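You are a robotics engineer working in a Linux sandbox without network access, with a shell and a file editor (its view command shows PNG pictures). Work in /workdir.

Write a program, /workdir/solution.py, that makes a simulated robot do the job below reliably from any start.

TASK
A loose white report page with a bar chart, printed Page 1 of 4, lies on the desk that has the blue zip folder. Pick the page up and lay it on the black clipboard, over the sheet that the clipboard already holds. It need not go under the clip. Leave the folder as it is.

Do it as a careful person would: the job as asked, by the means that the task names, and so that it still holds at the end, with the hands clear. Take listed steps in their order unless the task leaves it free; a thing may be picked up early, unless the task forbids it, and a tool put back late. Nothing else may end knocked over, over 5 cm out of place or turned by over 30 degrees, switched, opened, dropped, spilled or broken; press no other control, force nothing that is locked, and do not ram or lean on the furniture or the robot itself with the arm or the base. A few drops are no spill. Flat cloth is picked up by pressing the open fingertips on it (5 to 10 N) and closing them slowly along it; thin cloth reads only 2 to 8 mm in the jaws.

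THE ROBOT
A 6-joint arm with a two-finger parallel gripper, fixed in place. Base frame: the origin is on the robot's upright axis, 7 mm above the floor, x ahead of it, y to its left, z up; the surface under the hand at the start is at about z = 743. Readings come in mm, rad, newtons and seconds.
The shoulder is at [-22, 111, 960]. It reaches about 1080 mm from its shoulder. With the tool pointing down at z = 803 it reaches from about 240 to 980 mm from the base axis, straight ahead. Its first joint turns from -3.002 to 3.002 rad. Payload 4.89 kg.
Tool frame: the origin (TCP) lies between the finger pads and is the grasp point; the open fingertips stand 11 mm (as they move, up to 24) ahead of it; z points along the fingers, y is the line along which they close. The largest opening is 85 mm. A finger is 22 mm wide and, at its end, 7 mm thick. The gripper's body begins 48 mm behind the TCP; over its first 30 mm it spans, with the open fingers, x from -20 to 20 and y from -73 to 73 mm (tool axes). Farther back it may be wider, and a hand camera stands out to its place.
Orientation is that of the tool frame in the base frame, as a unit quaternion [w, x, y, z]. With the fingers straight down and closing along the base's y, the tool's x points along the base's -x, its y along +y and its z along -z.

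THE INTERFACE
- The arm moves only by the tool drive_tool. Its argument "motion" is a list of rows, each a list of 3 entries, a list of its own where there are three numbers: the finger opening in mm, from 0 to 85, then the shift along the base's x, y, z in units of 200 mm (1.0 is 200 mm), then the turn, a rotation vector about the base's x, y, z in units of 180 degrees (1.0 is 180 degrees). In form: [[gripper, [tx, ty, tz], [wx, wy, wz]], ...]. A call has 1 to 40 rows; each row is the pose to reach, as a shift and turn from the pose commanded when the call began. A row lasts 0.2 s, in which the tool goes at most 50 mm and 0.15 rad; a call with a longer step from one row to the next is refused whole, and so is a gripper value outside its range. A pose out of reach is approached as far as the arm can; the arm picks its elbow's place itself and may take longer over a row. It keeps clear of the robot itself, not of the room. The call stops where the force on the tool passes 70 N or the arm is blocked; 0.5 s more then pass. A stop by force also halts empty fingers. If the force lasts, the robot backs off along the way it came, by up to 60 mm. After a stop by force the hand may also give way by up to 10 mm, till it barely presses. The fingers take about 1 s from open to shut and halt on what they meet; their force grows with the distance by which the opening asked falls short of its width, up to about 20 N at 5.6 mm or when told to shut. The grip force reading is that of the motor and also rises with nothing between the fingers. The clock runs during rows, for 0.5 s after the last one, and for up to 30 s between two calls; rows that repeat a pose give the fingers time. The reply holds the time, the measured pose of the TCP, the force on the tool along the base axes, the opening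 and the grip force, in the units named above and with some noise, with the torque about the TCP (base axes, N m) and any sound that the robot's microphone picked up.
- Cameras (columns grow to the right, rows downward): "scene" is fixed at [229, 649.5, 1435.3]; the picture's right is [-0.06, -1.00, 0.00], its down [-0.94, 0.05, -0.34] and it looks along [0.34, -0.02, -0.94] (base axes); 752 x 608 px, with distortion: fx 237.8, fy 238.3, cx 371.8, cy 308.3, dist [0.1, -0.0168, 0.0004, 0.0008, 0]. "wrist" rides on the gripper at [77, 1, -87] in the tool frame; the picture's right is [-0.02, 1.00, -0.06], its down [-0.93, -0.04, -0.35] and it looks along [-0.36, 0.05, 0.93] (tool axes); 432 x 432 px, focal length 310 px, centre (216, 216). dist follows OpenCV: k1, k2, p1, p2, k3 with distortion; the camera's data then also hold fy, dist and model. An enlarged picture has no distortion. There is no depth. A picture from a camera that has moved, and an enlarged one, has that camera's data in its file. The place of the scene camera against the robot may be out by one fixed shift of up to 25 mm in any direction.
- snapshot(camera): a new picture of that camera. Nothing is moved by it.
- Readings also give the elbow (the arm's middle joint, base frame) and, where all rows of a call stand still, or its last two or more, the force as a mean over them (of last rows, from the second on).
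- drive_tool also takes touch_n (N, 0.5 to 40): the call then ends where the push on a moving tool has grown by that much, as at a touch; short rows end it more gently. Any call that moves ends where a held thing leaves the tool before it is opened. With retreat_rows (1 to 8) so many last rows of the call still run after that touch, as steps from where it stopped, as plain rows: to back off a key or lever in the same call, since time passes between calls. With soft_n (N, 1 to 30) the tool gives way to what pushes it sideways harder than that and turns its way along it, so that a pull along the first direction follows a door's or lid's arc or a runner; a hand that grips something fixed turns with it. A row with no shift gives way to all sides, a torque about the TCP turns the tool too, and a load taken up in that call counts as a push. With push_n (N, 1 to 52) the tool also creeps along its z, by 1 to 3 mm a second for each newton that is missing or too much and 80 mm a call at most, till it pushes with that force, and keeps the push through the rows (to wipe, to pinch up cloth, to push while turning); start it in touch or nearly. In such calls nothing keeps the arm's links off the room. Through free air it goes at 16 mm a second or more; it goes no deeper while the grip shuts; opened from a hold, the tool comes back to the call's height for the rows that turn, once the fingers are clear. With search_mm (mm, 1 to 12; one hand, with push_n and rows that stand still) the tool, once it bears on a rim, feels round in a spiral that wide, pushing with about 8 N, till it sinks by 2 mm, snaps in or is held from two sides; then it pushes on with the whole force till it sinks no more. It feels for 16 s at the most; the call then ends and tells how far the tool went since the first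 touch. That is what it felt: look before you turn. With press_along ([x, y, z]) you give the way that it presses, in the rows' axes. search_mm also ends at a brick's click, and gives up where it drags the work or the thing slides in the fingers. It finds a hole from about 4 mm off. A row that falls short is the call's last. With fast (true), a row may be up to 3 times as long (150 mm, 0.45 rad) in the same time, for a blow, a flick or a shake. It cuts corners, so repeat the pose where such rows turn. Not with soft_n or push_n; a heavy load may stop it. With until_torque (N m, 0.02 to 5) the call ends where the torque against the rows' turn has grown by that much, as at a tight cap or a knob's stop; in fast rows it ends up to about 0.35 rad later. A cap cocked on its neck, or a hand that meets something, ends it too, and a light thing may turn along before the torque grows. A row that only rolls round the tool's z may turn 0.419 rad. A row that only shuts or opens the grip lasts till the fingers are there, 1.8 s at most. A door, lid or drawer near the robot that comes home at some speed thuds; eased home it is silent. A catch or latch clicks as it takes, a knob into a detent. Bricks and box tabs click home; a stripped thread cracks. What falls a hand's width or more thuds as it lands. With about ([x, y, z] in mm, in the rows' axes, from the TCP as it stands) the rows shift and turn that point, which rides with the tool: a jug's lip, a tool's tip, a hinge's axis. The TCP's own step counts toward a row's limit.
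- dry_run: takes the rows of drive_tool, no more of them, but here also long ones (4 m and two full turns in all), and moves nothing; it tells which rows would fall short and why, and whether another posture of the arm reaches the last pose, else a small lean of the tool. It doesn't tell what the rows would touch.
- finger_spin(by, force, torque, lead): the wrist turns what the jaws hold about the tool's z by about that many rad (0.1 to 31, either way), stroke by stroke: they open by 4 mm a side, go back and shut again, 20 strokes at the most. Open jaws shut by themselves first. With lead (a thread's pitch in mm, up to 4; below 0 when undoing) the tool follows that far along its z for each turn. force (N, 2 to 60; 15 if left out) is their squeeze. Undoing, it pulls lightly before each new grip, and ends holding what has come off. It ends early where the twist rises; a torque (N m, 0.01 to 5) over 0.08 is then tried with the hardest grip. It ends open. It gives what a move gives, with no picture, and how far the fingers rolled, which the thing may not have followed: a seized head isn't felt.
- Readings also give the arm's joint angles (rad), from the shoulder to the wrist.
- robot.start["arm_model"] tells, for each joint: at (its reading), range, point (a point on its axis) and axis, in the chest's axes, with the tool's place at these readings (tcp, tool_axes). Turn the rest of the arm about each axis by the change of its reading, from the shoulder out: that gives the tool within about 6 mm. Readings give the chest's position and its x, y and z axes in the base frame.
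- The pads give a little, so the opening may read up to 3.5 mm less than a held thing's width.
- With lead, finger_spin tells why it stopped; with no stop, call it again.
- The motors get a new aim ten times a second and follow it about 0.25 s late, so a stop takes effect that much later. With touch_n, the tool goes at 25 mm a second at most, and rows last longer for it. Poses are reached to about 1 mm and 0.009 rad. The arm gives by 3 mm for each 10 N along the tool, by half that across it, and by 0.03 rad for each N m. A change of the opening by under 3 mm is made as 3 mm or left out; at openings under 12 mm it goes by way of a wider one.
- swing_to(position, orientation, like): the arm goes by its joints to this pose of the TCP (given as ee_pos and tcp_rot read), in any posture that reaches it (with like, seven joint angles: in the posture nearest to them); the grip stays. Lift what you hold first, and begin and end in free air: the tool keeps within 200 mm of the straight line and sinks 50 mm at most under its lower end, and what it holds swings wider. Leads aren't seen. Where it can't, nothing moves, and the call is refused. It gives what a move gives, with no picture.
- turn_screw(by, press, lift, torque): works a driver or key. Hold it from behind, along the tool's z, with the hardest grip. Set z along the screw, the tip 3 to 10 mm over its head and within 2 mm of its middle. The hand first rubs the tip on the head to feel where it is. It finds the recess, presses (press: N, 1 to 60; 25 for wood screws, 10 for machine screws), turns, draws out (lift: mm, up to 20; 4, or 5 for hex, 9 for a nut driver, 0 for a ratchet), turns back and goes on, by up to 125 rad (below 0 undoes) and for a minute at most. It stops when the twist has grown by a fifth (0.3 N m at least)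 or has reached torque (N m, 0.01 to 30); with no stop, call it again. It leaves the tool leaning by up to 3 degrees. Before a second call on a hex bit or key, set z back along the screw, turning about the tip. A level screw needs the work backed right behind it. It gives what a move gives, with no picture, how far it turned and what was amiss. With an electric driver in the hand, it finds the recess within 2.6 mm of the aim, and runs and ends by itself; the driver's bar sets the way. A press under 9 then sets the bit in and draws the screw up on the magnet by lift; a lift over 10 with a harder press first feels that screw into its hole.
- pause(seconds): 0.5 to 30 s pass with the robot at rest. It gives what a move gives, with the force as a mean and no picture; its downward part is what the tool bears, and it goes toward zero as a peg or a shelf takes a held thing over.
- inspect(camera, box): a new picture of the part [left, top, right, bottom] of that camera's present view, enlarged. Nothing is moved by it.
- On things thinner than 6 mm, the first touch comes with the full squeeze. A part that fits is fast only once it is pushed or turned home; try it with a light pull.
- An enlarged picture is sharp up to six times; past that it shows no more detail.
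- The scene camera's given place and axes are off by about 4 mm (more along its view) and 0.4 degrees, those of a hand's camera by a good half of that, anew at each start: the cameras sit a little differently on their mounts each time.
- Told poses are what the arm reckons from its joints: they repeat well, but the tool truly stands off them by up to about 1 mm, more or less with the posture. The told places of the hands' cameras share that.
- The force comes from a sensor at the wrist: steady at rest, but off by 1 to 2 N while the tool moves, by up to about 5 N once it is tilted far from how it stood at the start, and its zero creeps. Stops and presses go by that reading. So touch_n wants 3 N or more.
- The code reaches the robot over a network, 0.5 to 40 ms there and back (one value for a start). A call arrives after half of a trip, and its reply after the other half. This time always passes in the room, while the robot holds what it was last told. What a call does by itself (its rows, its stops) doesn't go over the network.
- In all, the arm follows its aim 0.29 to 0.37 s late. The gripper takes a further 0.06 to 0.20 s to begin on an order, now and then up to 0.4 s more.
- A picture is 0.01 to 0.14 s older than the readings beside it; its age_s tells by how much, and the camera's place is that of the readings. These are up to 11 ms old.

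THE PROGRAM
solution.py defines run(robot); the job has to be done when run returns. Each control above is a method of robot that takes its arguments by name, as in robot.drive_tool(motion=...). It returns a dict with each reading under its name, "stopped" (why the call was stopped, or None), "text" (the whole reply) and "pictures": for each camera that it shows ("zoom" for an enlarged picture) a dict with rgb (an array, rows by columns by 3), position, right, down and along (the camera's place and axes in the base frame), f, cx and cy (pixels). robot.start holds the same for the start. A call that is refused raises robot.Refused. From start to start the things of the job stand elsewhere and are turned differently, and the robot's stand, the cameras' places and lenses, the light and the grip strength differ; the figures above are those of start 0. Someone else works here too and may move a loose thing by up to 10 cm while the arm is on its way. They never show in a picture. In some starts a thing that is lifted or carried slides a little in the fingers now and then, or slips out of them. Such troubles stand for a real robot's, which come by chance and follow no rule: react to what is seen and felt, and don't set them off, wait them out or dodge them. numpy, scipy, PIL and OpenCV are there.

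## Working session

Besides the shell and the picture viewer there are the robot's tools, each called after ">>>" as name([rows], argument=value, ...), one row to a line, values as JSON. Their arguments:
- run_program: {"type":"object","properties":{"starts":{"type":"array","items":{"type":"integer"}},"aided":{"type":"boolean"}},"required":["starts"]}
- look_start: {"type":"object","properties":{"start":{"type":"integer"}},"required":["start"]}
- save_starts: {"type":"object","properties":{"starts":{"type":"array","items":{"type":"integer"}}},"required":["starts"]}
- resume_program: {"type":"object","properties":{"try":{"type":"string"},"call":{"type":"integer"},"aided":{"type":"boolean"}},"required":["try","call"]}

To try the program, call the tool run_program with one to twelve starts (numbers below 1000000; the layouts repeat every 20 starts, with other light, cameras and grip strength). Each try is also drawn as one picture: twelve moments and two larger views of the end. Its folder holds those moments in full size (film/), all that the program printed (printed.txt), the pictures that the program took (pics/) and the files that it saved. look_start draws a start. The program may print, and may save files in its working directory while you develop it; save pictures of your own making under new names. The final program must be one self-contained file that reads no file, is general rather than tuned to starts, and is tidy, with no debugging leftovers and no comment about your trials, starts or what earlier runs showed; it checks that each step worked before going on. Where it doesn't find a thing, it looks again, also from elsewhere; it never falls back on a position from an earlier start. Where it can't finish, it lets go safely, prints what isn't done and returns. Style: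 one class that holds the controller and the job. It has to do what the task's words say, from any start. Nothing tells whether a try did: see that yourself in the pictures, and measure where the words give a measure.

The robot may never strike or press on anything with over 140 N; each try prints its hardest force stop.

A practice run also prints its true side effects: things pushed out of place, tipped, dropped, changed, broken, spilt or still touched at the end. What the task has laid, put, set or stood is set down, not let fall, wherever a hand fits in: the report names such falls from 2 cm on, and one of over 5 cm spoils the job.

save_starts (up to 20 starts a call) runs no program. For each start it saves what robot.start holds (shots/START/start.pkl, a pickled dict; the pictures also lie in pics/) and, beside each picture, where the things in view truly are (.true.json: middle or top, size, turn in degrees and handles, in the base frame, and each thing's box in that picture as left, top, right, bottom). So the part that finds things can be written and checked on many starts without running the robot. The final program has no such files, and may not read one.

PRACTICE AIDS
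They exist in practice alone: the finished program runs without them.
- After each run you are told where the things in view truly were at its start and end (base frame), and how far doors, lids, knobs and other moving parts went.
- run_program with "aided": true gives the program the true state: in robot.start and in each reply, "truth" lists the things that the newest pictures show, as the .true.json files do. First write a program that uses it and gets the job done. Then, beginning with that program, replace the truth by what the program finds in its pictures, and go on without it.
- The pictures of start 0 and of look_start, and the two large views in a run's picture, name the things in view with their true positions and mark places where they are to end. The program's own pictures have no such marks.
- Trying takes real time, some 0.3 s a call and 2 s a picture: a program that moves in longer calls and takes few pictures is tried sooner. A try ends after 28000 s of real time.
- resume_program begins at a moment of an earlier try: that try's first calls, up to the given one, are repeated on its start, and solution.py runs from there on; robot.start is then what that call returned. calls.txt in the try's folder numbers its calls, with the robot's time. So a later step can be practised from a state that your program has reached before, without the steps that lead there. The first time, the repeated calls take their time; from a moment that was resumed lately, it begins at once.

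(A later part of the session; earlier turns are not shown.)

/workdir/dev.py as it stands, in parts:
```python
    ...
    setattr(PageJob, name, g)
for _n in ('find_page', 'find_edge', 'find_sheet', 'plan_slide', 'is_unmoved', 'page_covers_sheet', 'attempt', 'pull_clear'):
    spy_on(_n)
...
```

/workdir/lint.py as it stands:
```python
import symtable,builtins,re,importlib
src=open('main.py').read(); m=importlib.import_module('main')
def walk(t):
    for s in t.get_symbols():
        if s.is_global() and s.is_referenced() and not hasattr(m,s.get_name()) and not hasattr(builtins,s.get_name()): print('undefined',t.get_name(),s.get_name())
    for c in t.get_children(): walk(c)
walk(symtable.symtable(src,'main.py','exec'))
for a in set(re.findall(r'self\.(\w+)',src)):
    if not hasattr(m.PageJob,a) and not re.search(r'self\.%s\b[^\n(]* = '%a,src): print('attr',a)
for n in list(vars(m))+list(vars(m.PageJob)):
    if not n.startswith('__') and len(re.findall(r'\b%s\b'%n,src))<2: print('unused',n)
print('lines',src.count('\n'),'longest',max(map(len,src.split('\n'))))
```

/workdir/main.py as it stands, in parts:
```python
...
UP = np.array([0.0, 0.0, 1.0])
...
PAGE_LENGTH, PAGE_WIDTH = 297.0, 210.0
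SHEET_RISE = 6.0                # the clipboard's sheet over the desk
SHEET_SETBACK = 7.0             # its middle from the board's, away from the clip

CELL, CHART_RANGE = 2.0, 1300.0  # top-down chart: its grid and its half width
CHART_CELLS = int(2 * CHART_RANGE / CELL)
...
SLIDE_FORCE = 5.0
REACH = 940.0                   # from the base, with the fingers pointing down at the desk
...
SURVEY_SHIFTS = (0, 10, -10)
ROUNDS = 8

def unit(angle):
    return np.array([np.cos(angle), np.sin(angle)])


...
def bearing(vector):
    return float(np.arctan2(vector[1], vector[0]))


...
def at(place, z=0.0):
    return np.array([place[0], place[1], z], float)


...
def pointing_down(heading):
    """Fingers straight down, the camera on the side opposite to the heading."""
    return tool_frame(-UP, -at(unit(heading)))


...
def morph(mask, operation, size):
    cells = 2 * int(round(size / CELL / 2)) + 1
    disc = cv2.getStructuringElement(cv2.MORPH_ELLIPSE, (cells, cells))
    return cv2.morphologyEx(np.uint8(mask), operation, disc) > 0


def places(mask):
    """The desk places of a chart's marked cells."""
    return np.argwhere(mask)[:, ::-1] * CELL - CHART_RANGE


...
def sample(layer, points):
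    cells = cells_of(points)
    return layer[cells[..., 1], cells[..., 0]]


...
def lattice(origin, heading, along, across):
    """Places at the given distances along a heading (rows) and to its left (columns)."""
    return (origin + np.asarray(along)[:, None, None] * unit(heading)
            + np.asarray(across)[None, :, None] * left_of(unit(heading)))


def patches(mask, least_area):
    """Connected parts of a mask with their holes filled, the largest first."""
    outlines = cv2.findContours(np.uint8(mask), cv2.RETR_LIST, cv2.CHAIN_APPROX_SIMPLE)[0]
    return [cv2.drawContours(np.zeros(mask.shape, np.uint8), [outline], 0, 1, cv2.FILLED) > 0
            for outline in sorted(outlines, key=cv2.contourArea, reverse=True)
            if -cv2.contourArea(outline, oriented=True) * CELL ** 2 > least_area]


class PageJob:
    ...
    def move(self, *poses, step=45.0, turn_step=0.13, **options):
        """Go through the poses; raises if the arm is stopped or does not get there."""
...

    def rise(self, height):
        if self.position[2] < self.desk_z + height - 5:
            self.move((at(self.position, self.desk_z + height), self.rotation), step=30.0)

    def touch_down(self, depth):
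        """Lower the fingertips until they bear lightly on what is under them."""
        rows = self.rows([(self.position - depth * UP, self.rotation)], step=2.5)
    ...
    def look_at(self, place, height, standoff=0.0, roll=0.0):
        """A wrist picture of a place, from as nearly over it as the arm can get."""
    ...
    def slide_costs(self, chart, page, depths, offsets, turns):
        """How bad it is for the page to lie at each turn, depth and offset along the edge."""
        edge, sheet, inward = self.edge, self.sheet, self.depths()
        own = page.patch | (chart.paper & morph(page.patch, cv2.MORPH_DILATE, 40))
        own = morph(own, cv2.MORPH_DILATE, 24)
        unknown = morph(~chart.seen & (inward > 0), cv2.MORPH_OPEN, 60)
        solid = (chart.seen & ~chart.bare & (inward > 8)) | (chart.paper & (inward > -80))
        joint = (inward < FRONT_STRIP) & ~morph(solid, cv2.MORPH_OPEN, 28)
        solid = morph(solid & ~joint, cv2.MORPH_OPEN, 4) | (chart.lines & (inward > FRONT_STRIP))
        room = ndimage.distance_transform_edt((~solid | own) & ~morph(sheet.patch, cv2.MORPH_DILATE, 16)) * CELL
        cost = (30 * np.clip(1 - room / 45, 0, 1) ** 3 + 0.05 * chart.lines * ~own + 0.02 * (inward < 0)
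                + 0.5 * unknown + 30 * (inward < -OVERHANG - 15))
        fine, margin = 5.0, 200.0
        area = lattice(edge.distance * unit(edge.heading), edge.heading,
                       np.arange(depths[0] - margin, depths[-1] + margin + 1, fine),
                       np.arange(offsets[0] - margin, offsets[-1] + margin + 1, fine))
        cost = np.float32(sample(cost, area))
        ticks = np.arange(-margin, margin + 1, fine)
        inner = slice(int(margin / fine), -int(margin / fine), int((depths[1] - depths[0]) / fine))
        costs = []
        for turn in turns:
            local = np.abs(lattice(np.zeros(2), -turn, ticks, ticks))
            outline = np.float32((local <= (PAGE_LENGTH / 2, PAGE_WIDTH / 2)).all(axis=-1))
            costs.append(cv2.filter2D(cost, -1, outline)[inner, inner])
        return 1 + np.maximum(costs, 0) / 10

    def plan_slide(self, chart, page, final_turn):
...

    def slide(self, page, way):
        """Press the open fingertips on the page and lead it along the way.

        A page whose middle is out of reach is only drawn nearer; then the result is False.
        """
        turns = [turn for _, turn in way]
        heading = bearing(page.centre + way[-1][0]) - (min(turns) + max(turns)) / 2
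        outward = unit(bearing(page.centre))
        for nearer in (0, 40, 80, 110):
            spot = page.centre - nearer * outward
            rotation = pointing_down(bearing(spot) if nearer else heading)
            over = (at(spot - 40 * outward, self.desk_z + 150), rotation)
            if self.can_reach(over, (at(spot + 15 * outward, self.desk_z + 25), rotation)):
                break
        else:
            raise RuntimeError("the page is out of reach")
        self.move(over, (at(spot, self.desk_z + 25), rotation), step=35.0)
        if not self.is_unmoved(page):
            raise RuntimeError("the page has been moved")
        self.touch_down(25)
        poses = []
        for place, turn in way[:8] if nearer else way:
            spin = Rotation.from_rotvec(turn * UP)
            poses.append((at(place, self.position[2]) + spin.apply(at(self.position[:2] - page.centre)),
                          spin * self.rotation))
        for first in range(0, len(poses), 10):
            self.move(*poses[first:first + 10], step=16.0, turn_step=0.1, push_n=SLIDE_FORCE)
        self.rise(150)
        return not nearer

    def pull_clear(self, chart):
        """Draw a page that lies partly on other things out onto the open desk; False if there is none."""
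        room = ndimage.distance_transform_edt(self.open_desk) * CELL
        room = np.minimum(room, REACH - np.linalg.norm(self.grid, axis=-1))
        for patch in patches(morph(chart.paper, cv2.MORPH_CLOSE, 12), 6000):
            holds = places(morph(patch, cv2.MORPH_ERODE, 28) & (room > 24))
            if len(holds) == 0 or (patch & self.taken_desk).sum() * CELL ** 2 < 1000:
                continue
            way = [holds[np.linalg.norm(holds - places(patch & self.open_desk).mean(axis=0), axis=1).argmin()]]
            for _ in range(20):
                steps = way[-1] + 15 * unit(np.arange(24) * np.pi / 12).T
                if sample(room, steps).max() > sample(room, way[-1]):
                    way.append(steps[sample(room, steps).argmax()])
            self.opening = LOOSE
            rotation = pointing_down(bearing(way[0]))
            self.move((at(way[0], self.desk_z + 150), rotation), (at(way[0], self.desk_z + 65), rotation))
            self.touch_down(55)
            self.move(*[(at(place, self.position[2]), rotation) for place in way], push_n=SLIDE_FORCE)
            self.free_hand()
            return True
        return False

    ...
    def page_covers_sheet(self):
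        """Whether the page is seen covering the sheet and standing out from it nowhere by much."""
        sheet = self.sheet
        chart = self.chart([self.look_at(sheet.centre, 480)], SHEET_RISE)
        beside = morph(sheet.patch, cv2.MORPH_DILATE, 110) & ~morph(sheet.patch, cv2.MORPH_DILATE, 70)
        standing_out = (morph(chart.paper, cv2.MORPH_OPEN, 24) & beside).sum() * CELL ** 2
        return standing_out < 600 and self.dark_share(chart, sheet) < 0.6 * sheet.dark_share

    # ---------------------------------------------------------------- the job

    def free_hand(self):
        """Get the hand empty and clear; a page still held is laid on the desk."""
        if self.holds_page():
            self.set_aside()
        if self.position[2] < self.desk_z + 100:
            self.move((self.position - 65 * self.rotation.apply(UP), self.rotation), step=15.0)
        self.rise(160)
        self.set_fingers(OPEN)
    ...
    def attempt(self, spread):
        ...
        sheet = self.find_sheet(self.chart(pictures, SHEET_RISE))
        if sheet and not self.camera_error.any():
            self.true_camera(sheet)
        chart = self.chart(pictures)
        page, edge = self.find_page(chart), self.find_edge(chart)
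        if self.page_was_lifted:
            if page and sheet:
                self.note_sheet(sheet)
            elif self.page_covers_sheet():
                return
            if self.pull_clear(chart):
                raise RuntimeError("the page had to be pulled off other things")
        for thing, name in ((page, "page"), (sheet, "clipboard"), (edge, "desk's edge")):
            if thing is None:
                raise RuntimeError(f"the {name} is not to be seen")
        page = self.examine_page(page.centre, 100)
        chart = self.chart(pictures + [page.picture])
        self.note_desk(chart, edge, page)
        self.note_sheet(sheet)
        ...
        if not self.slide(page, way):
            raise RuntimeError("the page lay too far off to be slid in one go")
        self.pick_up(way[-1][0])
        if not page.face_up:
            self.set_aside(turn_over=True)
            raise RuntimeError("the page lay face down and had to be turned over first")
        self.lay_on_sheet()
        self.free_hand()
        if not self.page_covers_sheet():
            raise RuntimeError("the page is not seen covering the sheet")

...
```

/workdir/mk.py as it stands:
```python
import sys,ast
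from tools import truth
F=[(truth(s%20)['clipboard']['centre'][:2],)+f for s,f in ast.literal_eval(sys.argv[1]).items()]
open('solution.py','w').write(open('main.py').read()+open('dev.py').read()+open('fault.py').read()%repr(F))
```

View /workdir/runs/018_start200/film.png

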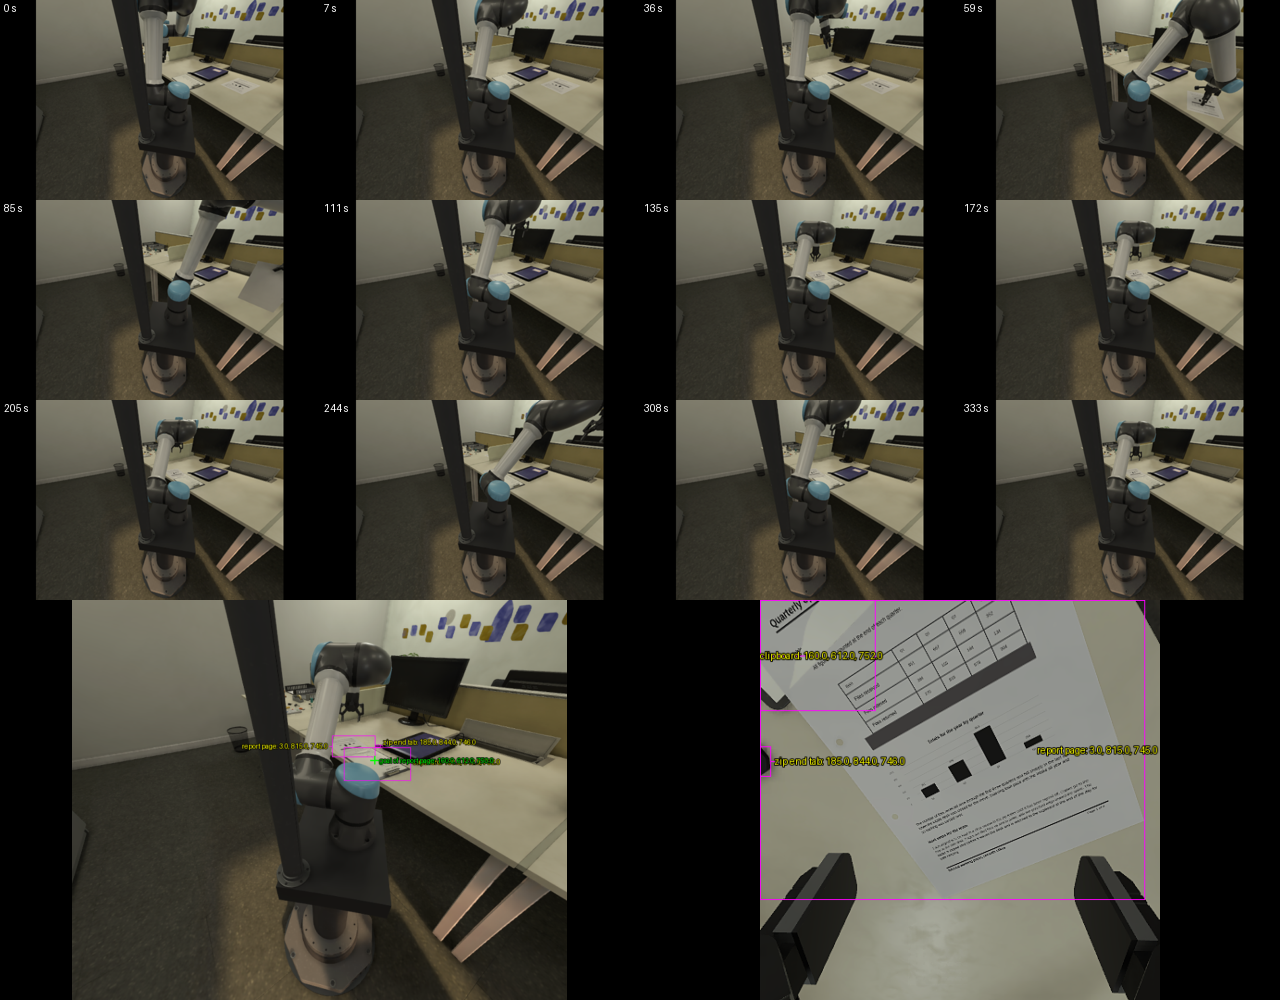

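View /workdir/runs/018_start203/film.png

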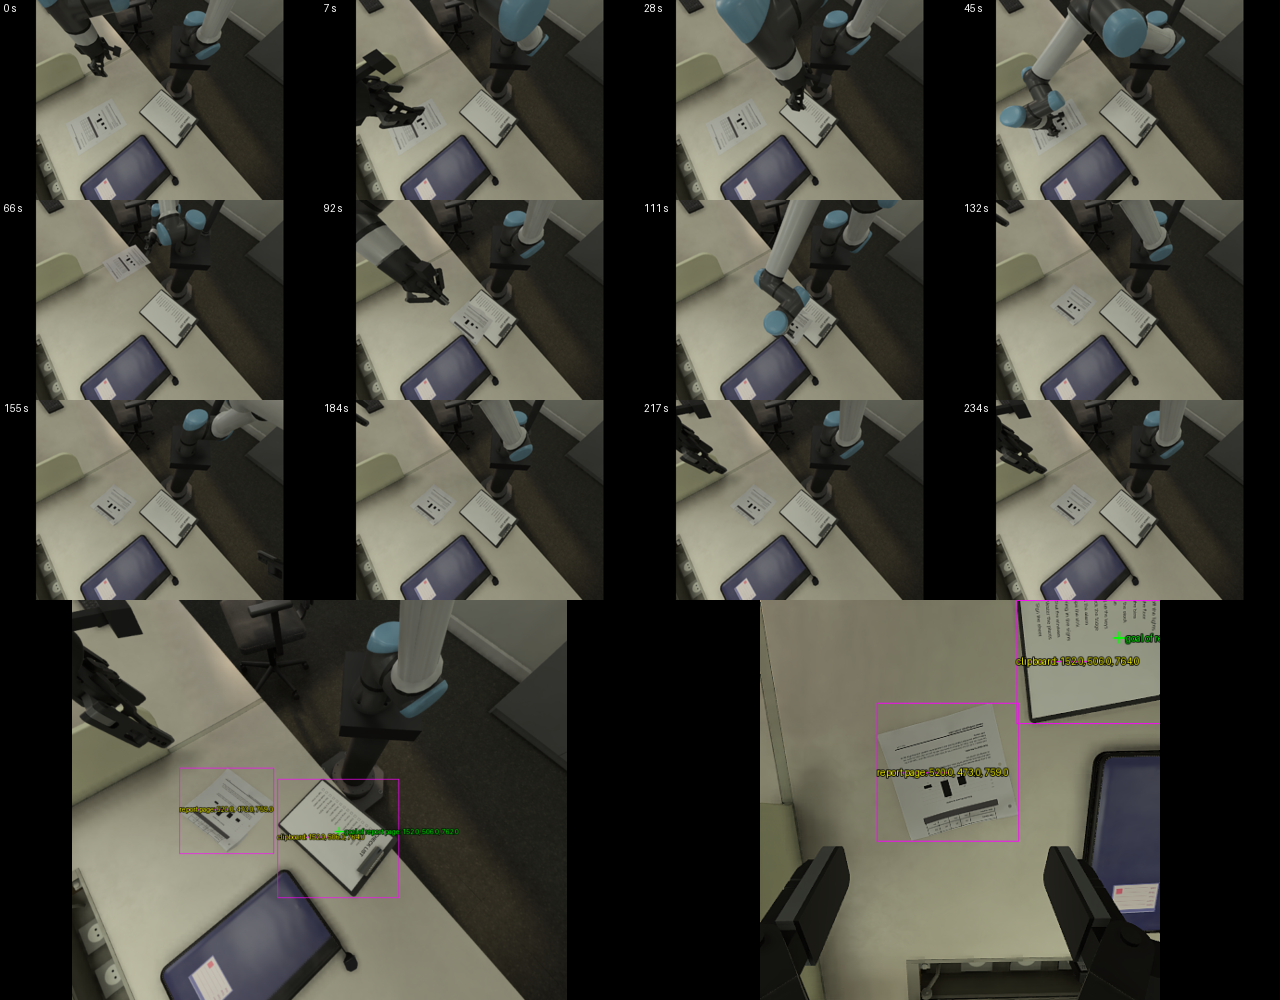

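```bash
cd /workdir && python - <<'EOF'
s=open('main.py').read()
def rep(a,b,n=1):
    global s
    assert s.count(a)==n,(a,s.count(a))
    s=s.replace(a,b)
rep('''            way = [holds[np.linalg.norm(holds - places(patch & self.open_desk).mean(axis=0), axis=1).argmin()]]
            for _ in range(20):
                steps = way[-1] + 15 * unit(np.arange(24) * np.pi / 12).T
                if sample(room, steps).max() > sample(room, way[-1]):
                    way.append(steps[sample(room, steps).argmax()])
''','''            for part in (patch & self.open_desk, patch & self.taken_desk):
                way = uphill(room, holds[np.linalg.norm(holds - places(part).mean(axis=0), axis=1).argmin()])
                if len(way) > 6:
                    break
''')
rep('''def patches(mask, least_area):''','''def uphill(layer, place):
    """A way in short steps from the place toward higher values of a chart's layer."""
    way = [place]
    for _ in range(20):
        steps = way[-1] + 15 * unit(np.arange(24) * np.pi / 12).T
        if sample(layer, steps).max() > sample(layer, way[-1]):
            way.append(steps[sample(layer, steps).argmax()])
    return way


def patches(mask, least_area):''')
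rep('ROUNDS = 8','ROUNDS = 10')
open('main.py','w').write(s)
EOF
python lint.py; python mk.py "{200:('lay_down>carry',1,'drop',0.95), 206:('lay_down>carry',2,'drop',0.2), 207:('lay_down>carry',2,'drop',0.55), 208:('pick_up>carry',1,'drop',0.45)}"
```

```text
lines 785 longest 114
```

>>> run_program(starts=[200,206,207,208], aided=true)

```text
start 200: the program ran to its end; ended at 295 s after 186 calls; force stops 0; side effects: none; picture: runs/019_start200/film.png
truly, at the start (base frame, mm): report page middle [675.0, 594.0, 744.0], its own corners [[494.0, 582.0, 744.0], [627.0, 419.0, 745.0], [857.0, 606.0, 744.0], [724.0, 769.0, 745.0]], 100% lying open; clipboard middle [160.0, 612.0, 752.0], turned -142.0 degrees
truly, at the end (base frame, mm): report page middle [162.0, 611.0, 751.0], its own corners [[153.0, 792.0, 747.0], [-12.0, 662.0, 748.0], [171.0, 430.0, 765.0], [336.0, 560.0, 766.0]], 100% lying open; clipboard middle [160.0, 612.0, 752.0], turned -142.0 degrees; zip tail tape middle [193.0, 831.0, 749.0], turned to -0.0 degrees (shut -60.0, open 60.0); zip end tab middle [185.0, 844.0, 746.0], turned to 0.0 degrees (shut -80.0, open 80.0)
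truly, parts that move: zip end tab turns from -80 (shut) to 80 (open) degrees: 0 at the start, 0 to 0 on the way, 0 at the end; zip tail tape turns from -60 (shut) to 60 (open) degrees: -0 at the start, -0 to -0 on the way, -0 at the end; folder cover turns from 0 (shut) to 180 (open) degrees: -0 at the start, -0 to -0 on the way, -0 at the end; work desk cable flap turns from 0 (shut) to 92 (open) degrees: 92 at the start, 92 to 92 on the way, 92 at the end
FAULT ('lay_down>carry', 1, 'drop', 0.95)
Trouble: injected drop
Trouble: the page had to be pulled off other things
Trouble: the page had to be pulled off other things
Trouble: the page had to be pulled off other things
Done: the page lies on the clipboard's sheet.

start 206: the program ran to its end; ended at 238 s after 175 calls; force stops 0; side effects: none; picture: runs/019_start206/film.png
truly, at the start (base frame, mm): report page middle [584.0, 714.0, 760.0], its own corners [[406.0, 676.0, 760.0], [560.0, 534.0, 760.0], [761.0, 752.0, 759.0], [607.0, 894.0, 760.0]], 100% lying open; clipboard middle [21.0, 675.0, 768.0], turned 72.0 degrees
truly, at the end (base frame, mm): report page middle [-166.0, 850.0, 764.0], its own corners [[-74.0, 695.0, 783.0], [12.0, 885.0, 759.0], [-259.0, 1005.0, 759.0], [-344.0, 813.0, 759.0]], 100% lying open; clipboard middle [21.0, 675.0, 768.0], turned 72.0 degrees; zip tail tape middle [73.0, 880.0, 765.0], turned to -0.6 degrees (shut -60.0, open 60.0); zip end tab middle [66.0, 894.0, 761.0], turned to 1.0 degrees (shut -80.0, open 80.0); folder cover middle [310.0, 933.0, 783.0], turned to -0.0 degrees (shut 0.0, open 180.0); zip folder middle [303.0, 938.0, 770.0], turned -37.0 degrees
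truly, parts that move: zip tail tape turns from -60 (shut) to 60 (open) degrees: -0 at the start, -0.9 to -0 on the way, -0.6 at the end; zip end tab turns from -80 (shut) to 80 (open) degrees: 0 at the start, 0 to 1 on the way, 1 at the end; folder cover turns from 0 (shut) to 180 (open) degrees: -0 at the start, -0 to -0 on the way, -0 at the end; work desk cable flap turns from 0 (shut) to 92 (open) degrees: 92 at the start, 92 to 92 on the way, 92 at the end
FAULT ('lay_down>carry', 2, 'drop', 0.2)
Trouble: injected drop
Trouble: the page had to be pulled off other things
Trouble: the arm fell short of its aim
Trouble: the arm fell short of its aim
Trouble: the arm fell short of its aim
Trouble: the page had to be pulled off other things
Trouble: the page had to be pulled off other things
Trouble: the page had to be pulled off other things
Trouble: the arm fell short of its aim
Trouble: the arm fell short of its aim
Not done: the page is not seen lying on the clipboard's sheet.

start 207: the program ran to its end; ended at 366 s after 286 calls; force stops 0; side effects: none; picture: runs/019_start207/film.png
truly, at the start (base frame, mm): report page middle [630.0, 588.0, 754.0], its own corners [[448.0, 586.0, 754.0], [571.0, 416.0, 755.0], [811.0, 590.0, 754.0], [688.0, 760.0, 755.0]], 100% lying open; clipboard middle [100.0, 690.0, 762.0], turned -147.0 degrees
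truly, at the end (base frame, mm): report page middle [-188.0, 962.0, 753.0], its own corners [[-48.0, 1078.0, 754.0], [-251.0, 1133.0, 754.0], [-327.0, 847.0, 738.0], [-125.0, 791.0, 754.0]], 100% lying open; clipboard middle [100.0, 690.0, 762.0], turned -147.0 degrees; zip end tab middle [154.0, 865.0, 756.0], turned to 0.0 degrees (shut -80.0, open 80.0); zip tail tape middle [161.0, 852.0, 759.0], turned to -0.0 degrees (shut -60.0, open 60.0)
truly, parts that move: zip tail tape turns from -60 (shut) to 60 (open) degrees: -0 at the start, -0 to -0 on the way, -0 at the end; zip end tab turns from -80 (shut) to 80 (open) degrees: 0 at the start, 0 to 0 on the way, 0 at the end; folder cover turns from 0 (shut) to 180 (open) degrees: -0 at the start, -0 to -0 on the way, -0 at the end; work desk cable flap turns from 0 (shut) to 92 (open) degrees: 92 at the start, 92 to 92 on the way, 92 at the end
FAULT ('lay_down>carry', 2, 'drop', 0.55)
Trouble: injected drop
Trouble: the page had to be pulled off other things
Trouble: the page had to be pulled off other things
Trouble: the page had to be pulled off other things
Trouble: the page had to be pulled off other things
Trouble: the clipboard is not to be seen
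Trouble: the page had to be pulled off other things
Trouble: the page had to be pulled off other things
Trouble: the page is not to be seen
Trouble: the arm fell short of its aim
Not done: the page is not seen lying on the clipboard's sheet.

start 208: the program ran to its end; ended at 167 s after 99 calls; force stops 0; side effects: none; picture: runs/019_start208/film.png
truly, at the start (base frame, mm): report page middle [746.0, 544.0, 750.0], its own corners [[564.0, 544.0, 750.0], [685.0, 372.0, 750.0], [928.0, 543.0, 750.0], [807.0, 715.0, 750.0]], 100% lying open; clipboard middle [240.0, 616.0, 757.0], turned -145.0 degrees
truly, at the end (base frame, mm): report page middle [240.0, 613.0, 756.0], its own corners [[241.0, 794.0, 753.0], [69.0, 674.0, 753.0], [239.0, 432.0, 771.0], [411.0, 553.0, 771.0]], 100% lying open; clipboard middle [240.0, 616.0, 757.0], turned -145.0 degrees; zip tail tape middle [281.0, 813.0, 755.0], turned to -0.0 degrees (shut -60.0, open 60.0); zip end tab middle [274.0, 827.0, 751.0], turned to 0.0 degrees (shut -80.0, open 80.0)
truly, parts that move: zip tail tape turns from -60 (shut) to 60 (open) degrees: -0 at the start, -0 to -0 on the way, -0 at the end; zip end tab turns from -80 (shut) to 80 (open) degrees: 0 at the start, 0 to 0 on the way, 0 at the end; folder cover turns from 0 (shut) to 180 (open) degrees: -0 at the start, -0 to -0 on the way, -0 at the end; work desk cable flap turns from 0 (shut) to 92 (open) degrees: 92 at the start, 92 to 92 on the way, 92 at the end
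FAULT ('pick_up>carry', 1, 'drop', 0.45)
Trouble: injected drop
Done: the page lies on the clipboard's sheet.
```

```bash
cd /workdir; python lint.py; for s in 206 207; do echo == $s; sed -n '/FAULT/,$p' runs/019_start$s/log.txt | grep "pull_clear>move\|TRUTH report\|!!\|covers" | cut -c1-170 | awk '!s[substr($0,1,45)]++' | head -16; done; grep -B4 "fell short" runs/019_start206/log.txt | cut -c1-170 | head -12
```

```text
lines 785 longest 114
== 206
   TRUTH report page ([-132.0, 726.0, 925.0], 0) [[-116.0, 610.0, 1054.0], [-55.0, 811.0, 1057.0], [-107.0, 829.0, 780.0], [-174.0, 630.0, 778.0]]
   TRUTH report page ([-89.0, 706.0, 767.0], 0) [[16.0, 560.0, 763.0], [84.0, 759.0, 763.0], [-195.0, 853.0, 759.0], [-261.0, 654.0, 754.0]]
  !! attempt RuntimeError('injected drop')
73 attempt>page_covers_sheet>look_at>can_reach dry False
74 attempt>page_covers_sheet>look_at>can_reach dry True
75 attempt>page_covers_sheet>look_at>move>move drive_tool 14 t 115.0 [32.0, 690.0, 1137.0] F [0.2, -0.2, 0.1] gap 85.3 
76 attempt>page_covers_sheet>look_at>snapshot snapshot wrist
  -> page_covers_sheet False
77 attempt>pull_clear>move>move drive_tool 9 t 117.8 [-161.0, 730.0, 824.0] F [-0.8, -0.3, 0.1] gap 14.0 
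   TRUTH report page ([-96.0, 710.0, 768.0], 0) [[8.0, 566.0, 763.0], [71.0, 766.0, 763.0], [-198.0, 853.0, 759.0], [-261.0, 654.0, 740.0]]
80 attempt>pull_clear>move>move drive_tool 10 t 126.3 [-167.0, 858.0, 784.0] F [-0.9, -1.5, 5.9] gap 14.0 
   TRUTH report page ([-101.0, 833.0, 772.0], 0) [[-13.0, 681.0, 789.0], [72.0, 869.0, 761.0], [-201.0, 982.0, 759.0], [-268.0, 783.0, 759.0]]
   TRUTH report page ([-98.0, 828.0, 765.0], 0) [[-8.0, 672.0, 769.0], [80.0, 862.0, 759.0], [-191.0, 984.0, 759.0], [-276.0, 792.0, 759.0]]
  !! attempt RuntimeError('the page had to be pulled off other things')
  !! attempt RuntimeError('the arm fell short of its aim')
105 attempt>page_covers_sheet>look_at>can_reach dry False
== 207
   TRUTH report page ([68.0, 740.0, 828.0], 0) [[94.0, 890.0, 757.0], [-80.0, 773.0, 758.0], [22.0, 618.0, 946.0], [197.0, 733.0, 948.0]]
   TRUTH report page ([64.0, 745.0, 757.0], 0) [[71.0, 926.0, 753.0], [-105.0, 812.0, 753.0], [57.0, 563.0, 757.0], [233.0, 678.0, 758.0]]
  !! attempt RuntimeError('injected drop')
75 attempt>page_covers_sheet>look_at>can_reach dry False
76 attempt>page_covers_sheet>look_at>can_reach dry True
77 attempt>page_covers_sheet>look_at>move>move drive_tool 15 t 125.2 [94.0, 690.0, 1124.0] F [-0.1, 0.1, -1.2] gap 85.1 
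78 attempt>page_covers_sheet>look_at>snapshot snapshot wrist
  -> page_covers_sheet False
79 attempt>pull_clear>move>move drive_tool 9 t 128.0 [0.0, 844.0, 819.0] F [-0.4, 0.3, -0.3] gap 13.6 
82 attempt>pull_clear>move>move drive_tool 6 t 135.7 [-58.0, 866.0, 779.0] F [1.5, 0.4, 4.8] gap 13.6 
   TRUTH report page ([7.0, 767.0, 756.0], 0) [[13.0, 949.0, 754.0], [-162.0, 834.0, 754.0], [0.0, 585.0, 756.0], [176.0, 700.0, 758.0]]
  !! attempt RuntimeError('the page had to be pulled off other things')
101 attempt>page_covers_sheet>look_at>can_reach dry False
102 attempt>page_covers_sheet>look_at>can_reach dry True
103 attempt>page_covers_sheet>look_at>move>move drive_tool 20 t 158.2 [94.0, 690.0, 1125.0] F [0.7, 0.0, -0.8] gap 85.1 
104 attempt>page_covers_sheet>look_at>snapshot snapshot wrist
  -> pull_clear True
  !! attempt RuntimeError('the page had to be pulled off other things')
84 free_hand>set_fingers drive_tool 2 t 132.2 [-166.0, 858.0, 918.0] F [-0.2, -0.2, -0.4] gap 85.3 
85 attempt>survey>rise>move>move drive_tool 4 t 133.4 [-166.0, 857.0, 979.0] F [-0.4, -0.5, 0.0] gap 85.3 
  !! attempt RuntimeError('the arm fell short of its aim')
86 free_hand>set_fingers drive_tool 2 t 134.4 [-166.0, 857.0, 978.0] F [-0.2, -0.2, -0.2] gap 85.3 
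87 attempt>survey>rise>move>move drive_tool 2 t 135.3 [-165.0, 855.0, 985.0] F [-0.1, -0.1, 0.0] gap 85.3 
  !! attempt RuntimeError('the arm fell short of its aim')
88 free_hand>set_fingers drive_tool 2 t 136.3 [-165.0, 855.0, 985.0] F [-0.2, -0.3, 0.0] gap 85.3 
89 attempt>survey>rise>move>move drive_tool 1 t 137.1 [-165.0, 854.0, 996.0] F [-0.2, 0.0, -0.2] gap 85.3 
  !! attempt RuntimeError('the arm fell short of its aim')
--
```

View /workdir/runs/019_start207/film.png

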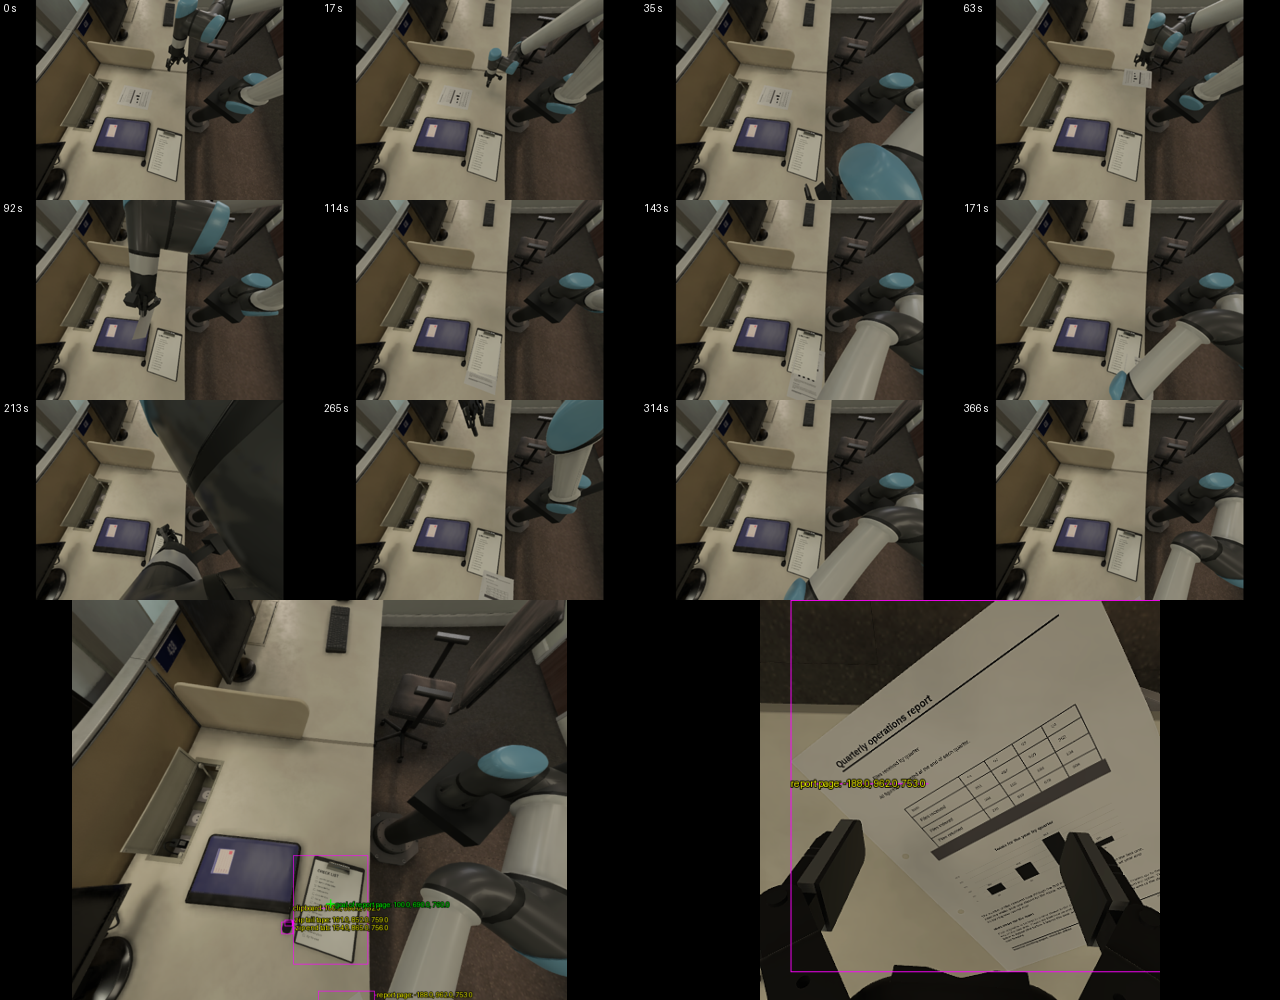

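```bash
cd /workdir && cp main.py main_v2.py && python - <<'EOF'
s=open('main.py').read()
def rep(a,b,n=1):
    global s
    assert s.count(a)==n,(a,s.count(a))
    s=s.replace(a,b)
rep('''SHEET_SETBACK = 7.0             # its middle from the board's, away from the clip
''','''SHEET_SETBACK = 7.0             # its middle from the board's, away from the clip
CLIP_DEPTH = 24.0               # of the clip over the sheet's head
''')
rep('''def uphill(layer, place):''','''def under_page(layer, pitch, turns):
    """For each turn and each place of a lattice, the sum of the layer under a page that lies so."""
    ticks = pitch * np.arange(-(200 // pitch), 200 // pitch + 1)
    outlines = [np.abs(lattice(np.zeros(2), -turn, ticks, ticks)) <= (PAGE_LENGTH / 2, PAGE_WIDTH / 2)
                for turn in turns]
    return np.array([cv2.filter2D(np.float32(layer), -1, np.float32(inside.all(axis=-1))) for inside in outlines])


def uphill(layer, place):''')
rep('''        cost = np.float32(sample(cost, area))
        ticks = np.arange(-margin, margin + 1, fine)
''','')
rep('''        costs = []
        for turn in turns:
            local = np.abs(lattice(np.zeros(2), -turn, ticks, ticks))
            outline = np.float32((local <= (PAGE_LENGTH / 2, PAGE_WIDTH / 2)).all(axis=-1))
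            costs.append(cv2.filter2D(cost, -1, outline)[inner, inner])
        return 1 + np.maximum(costs, 0) / 10
''','''        return 1 + np.maximum(under_page(sample(cost, area), fine, turns)[:, inner, inner], 0) / 10
''')
rep('''    def rise(self, height):
        if self.position[2] < self.desk_z + height - 5:
            self.move((at(self.position, self.desk_z + height), self.rotation), step=30.0)
''','''    def rise(self, height):
        """Lift the hand that high over the desk; far out, that takes drawing it in as well."""
        if self.position[2] < self.desk_z + height - 5:
            share = min(1.0, (REACH - height / 2) / np.linalg.norm(self.position[:2]))
            self.move((at(share * self.position, self.desk_z + height), self.rotation), step=30.0)
''')
rep('''    def slide(self, page, way):
        """Press the open fingertips on the page and lead it along the way.
''','''    def lead(self, page, way):
        """With the fingertips on the page, lead it along the way and lift off."""
        poses = []
        for place, turn in way:
            spin = Rotation.from_rotvec(turn * UP)
            poses.append((at(place, self.position[2]) + spin.apply(at(self.position[:2] - page.centre)),
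                          spin * self.rotation))
        for first in range(0, len(poses), 10):
            self.move(*poses[first:first + 10], step=16.0, turn_step=0.1, push_n=SLIDE_FORCE)
        self.rise(150)

    def slide(self, page, way):
        """Press the open fingertips on the page and lead it along the way.
''')
rep('''        poses = []
        for place, turn in way[:8] if nearer else way:
            spin = Rotation.from_rotvec(turn * UP)
            poses.append((at(place, self.position[2]) + spin.apply(at(self.position[:2] - page.centre)),
                          spin * self.rotation))
        for first in range(0, len(poses), 10):
            self.move(*poses[first:first + 10], step=16.0, turn_step=0.1, push_n=SLIDE_FORCE)
        self.rise(150)
        return not nearer
''','''        self.lead(page, way[:8] if nearer else way)
        return not nearer
''')
rep('''    # ---------------------------------------------------------------- the job
''','''    def find_page_on_sheet(self):
        """A page that lies askew on the sheet, fitted to the paper that stands out; None if there is none."""
        sheet, fine, turns = self.sheet, 4.0, np.radians(np.arange(-60, 61, 2))
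        chart = self.chart([self.look_at(sheet.centre, 520)], SHEET_RISE / 2)
        around = chart.seen & ~morph(sheet.patch, cv2.MORPH_DILATE, 8)
        area = lattice(sheet.centre, sheet.heading, *[np.arange(-400, 401, fine)] * 2)
        evidence = around * np.where(morph(chart.paper, cv2.MORPH_CLOSE, 20), 1, -1)
        fits = under_page(sample(evidence, area), fine, turns) * fine ** 2
        turn, row, column = np.unravel_index(fits.argmax(), fits.shape)
        if fits.max() < 1500 or not sample(sheet.patch, area[row, column]):
            return None
        return Record(centre=area[row, column], turn=turns[turn])

    def straighten(self):
        """Slide a page that lies askew on the sheet into place, never against the clip; True once it is."""
        sheet, to_clip = self.sheet, unit(self.sheet.heading)
        for _ in range(4):
            if self.page_covers_sheet():
                return True
            page = self.find_page_on_sheet()
            if page is None:
                break
            over_clip = (page.centre - sheet.centre) @ to_clip > 0
            aim = sheet.centre + (SHEET_SETBACK if over_clip else -CLIP_DEPTH) * to_clip
            if np.linalg.norm(aim - page.centre) < 10 and abs(page.turn) < 0.06:
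                return True
            spot = (page.centre + sheet.centre) / 2
            rotation = pointing_down(bearing(spot))
            self.move((at(spot, self.desk_z + 150), rotation), (at(spot, self.desk_z + 50), rotation))
            self.touch_down(45)
            self.lead(page, [(aim, -page.turn)])
        return False

    # ---------------------------------------------------------------- the job
''')
rep('''            elif self.page_covers_sheet():
                return
''','''            elif self.straighten():
                return
''')
rep('''        if not self.page_covers_sheet():
            raise''','''        if not self.straighten():
            raise''')
open('main.py','w').write(s)
EOF
sed -i "s/'pull_clear')/'pull_clear', 'find_page_on_sheet')/" dev.py
python lint.py; python mk.py "{200:('lay_down>carry',1,'drop',0.95), 206:('lay_down>carry',2,'drop',0.2), 207:('lay_down>carry',2,'drop',0.55), 209:('lay_down>carry',1,'drop',0.7)}"
```

```text
lines 826 longest 114
```

>>> run_program(starts=[200,206,207,209], aided=true)

```text
start 200: the program ran to its end; ended at 140 s after 89 calls; force stops 0; side effects: none; picture: runs/020_start200/film.png
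truly, at the start (base frame, mm): report page middle [675.0, 594.0, 744.0], its own corners [[494.0, 582.0, 744.0], [627.0, 419.0, 745.0], [857.0, 606.0, 744.0], [724.0, 769.0, 745.0]], 100% lying open; clipboard middle [160.0, 612.0, 752.0], turned -142.0 degrees
truly, at the end (base frame, mm): report page middle [142.0, 638.0, 748.0], its own corners [[136.0, 819.0, 747.0], [-31.0, 692.0, 748.0], [150.0, 456.0, 750.0], [316.0, 584.0, 756.0]], 100% lying open; clipboard middle [160.0, 612.0, 752.0], turned -142.0 degrees; zip tail tape middle [193.0, 831.0, 749.0], turned to -0.0 degrees (shut -60.0, open 60.0)
truly, parts that move: zip end tab turns from -80 (shut) to 80 (open) degrees: 0 at the start, 0 to 0 on the way, 0 at the end; zip tail tape turns from -60 (shut) to 60 (open) degrees: -0 at the start, -0 to -0 on the way, -0 at the end; folder cover turns from 0 (shut) to 180 (open) degrees: -0 at the start, -0 to -0 on the way, -0 at the end; work desk cable flap turns from 0 (shut) to 92 (open) degrees: 92 at the start, 92 to 92 on the way, 92 at the end
FAULT ('lay_down>carry', 1, 'drop', 0.95)
Trouble: injected drop
Done: the page lies on the clipboard's sheet.

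start 206: the program ran to its end; ended at 133 s after 90 calls; force stops 0; side effects: none; picture: runs/020_start206/film.png
truly, at the start (base frame, mm): report page middle [584.0, 714.0, 760.0], its own corners [[406.0, 676.0, 760.0], [560.0, 534.0, 760.0], [761.0, 752.0, 759.0], [607.0, 894.0, 760.0]], 100% lying open; clipboard middle [21.0, 675.0, 768.0], turned 72.0 degrees
truly, at the end (base frame, mm): report page middle [15.0, 674.0, 766.0], its own corners [[120.0, 526.0, 763.0], [190.0, 724.0, 763.0], [-89.0, 821.0, 782.0], [-158.0, 623.0, 783.0]], 100% lying open; clipboard middle [21.0, 675.0, 768.0], turned 72.0 degrees; zip tail tape middle [72.0, 879.0, 765.0], turned to -0.0 degrees (shut -60.0, open 60.0); zip end tab middle [62.0, 891.0, 761.0], turned to 0.0 degrees (shut -80.0, open 80.0)
truly, parts that move: zip tail tape turns from -60 (shut) to 60 (open) degrees: -0 at the start, -0 to -0 on the way, -0 at the end; zip end tab turns from -80 (shut) to 80 (open) degrees: 0 at the start, 0 to 0 on the way, 0 at the end; folder cover turns from 0 (shut) to 180 (open) degrees: -0 at the start, -0 to -0 on the way, -0 at the end; work desk cable flap turns from 0 (shut) to 92 (open) degrees: 92 at the start, 92 to 92 on the way, 92 at the end
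FAULT ('lay_down>carry', 2, 'drop', 0.2)
Trouble: injected drop
Done: the page lies on the clipboard's sheet.

start 207: the program ran to its end; ended at 142 s after 100 calls; force stops 0; side effects: none; picture: runs/020_start207/film.png
truly, at the start (base frame, mm): report page middle [630.0, 588.0, 754.0], its own corners [[448.0, 586.0, 754.0], [571.0, 416.0, 755.0], [811.0, 590.0, 754.0], [688.0, 760.0, 755.0]], 100% lying open; clipboard middle [99.0, 686.0, 762.0], turned -139.0 degrees
truly, at the end (base frame, mm): report page middle [78.0, 709.0, 757.0], its own corners [[62.0, 890.0, 758.0], [-98.0, 754.0, 758.0], [94.0, 528.0, 759.0], [254.0, 664.0, 758.0]], 100% lying open; clipboard middle [99.0, 686.0, 762.0], turned -139.0 degrees
truly, parts that move: zip tail tape turns from -60 (shut) to 60 (open) degrees: -0 at the start, -0 to -0 on the way, -0 at the end; zip end tab turns from -80 (shut) to 80 (open) degrees: 0 at the start, 0 to 0 on the way, 0 at the end; folder cover turns from 0 (shut) to 180 (open) degrees: -0 at the start, -0 to -0 on the way, -0 at the end; work desk cable flap turns from 0 (shut) to 92 (open) degrees: 92 at the start, 92 to 92 on the way, 92 at the end
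FAULT ('lay_down>carry', 2, 'drop', 0.55)
Trouble: injected drop
Done: the page lies on the clipboard's sheet.

start 209: the program ran to its end; ended at 384 s after 273 calls; force stops 0; side effects: none; picture: runs/020_start209/film.png
truly, at the start (base frame, mm): report page middle [604.0, 640.0, 751.0], its own corners [[424.0, 615.0, 751.0], [568.0, 462.0, 752.0], [785.0, 665.0, 751.0], [641.0, 818.0, 752.0]], 100% lying open; clipboard middle [129.0, 584.0, 760.0], turned 60.0 degrees
truly, at the end (base frame, mm): report page middle [130.0, 587.0, 758.0], its own corners [[201.0, 420.0, 755.0], [311.0, 598.0, 761.0], [60.0, 754.0, 771.0], [-50.0, 576.0, 772.0]], 100% lying open; clipboard middle [129.0, 584.0, 760.0], turned 60.0 degrees; zip tail tape middle [106.0, 842.0, 756.0], turned to -0.0 degrees (shut -60.0, open 60.0); zip end tab middle [97.0, 854.0, 753.0], turned to 0.0 degrees (shut -80.0, open 80.0)
truly, parts that move: zip tail tape turns from -60 (shut) to 60 (open) degrees: -0 at the start, -0 to -0 on the way, -0 at the end; zip end tab turns from -80 (shut) to 80 (open) degrees: 0 at the start, 0 to 0 on the way, 0 at the end; folder cover turns from 0 (shut) to 180 (open) degrees: -0 at the start, -0 to -0 on the way, -0 at the end; work desk cable flap turns from 0 (shut) to 92 (open) degrees: 92 at the start, 92 to 92 on the way, 92 at the end
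FAULT ('lay_down>carry', 1, 'drop', 0.7)
Trouble: injected drop
Trouble: the page had to be pulled off other things
Trouble: the page had to be pulled off other things
Trouble: the page had to be pulled off other things
Trouble: the page lay too far off to be slid in one go
Trouble: the page lay face down and had to be turned over first
Done: the page lies on the clipboard's sheet.
```

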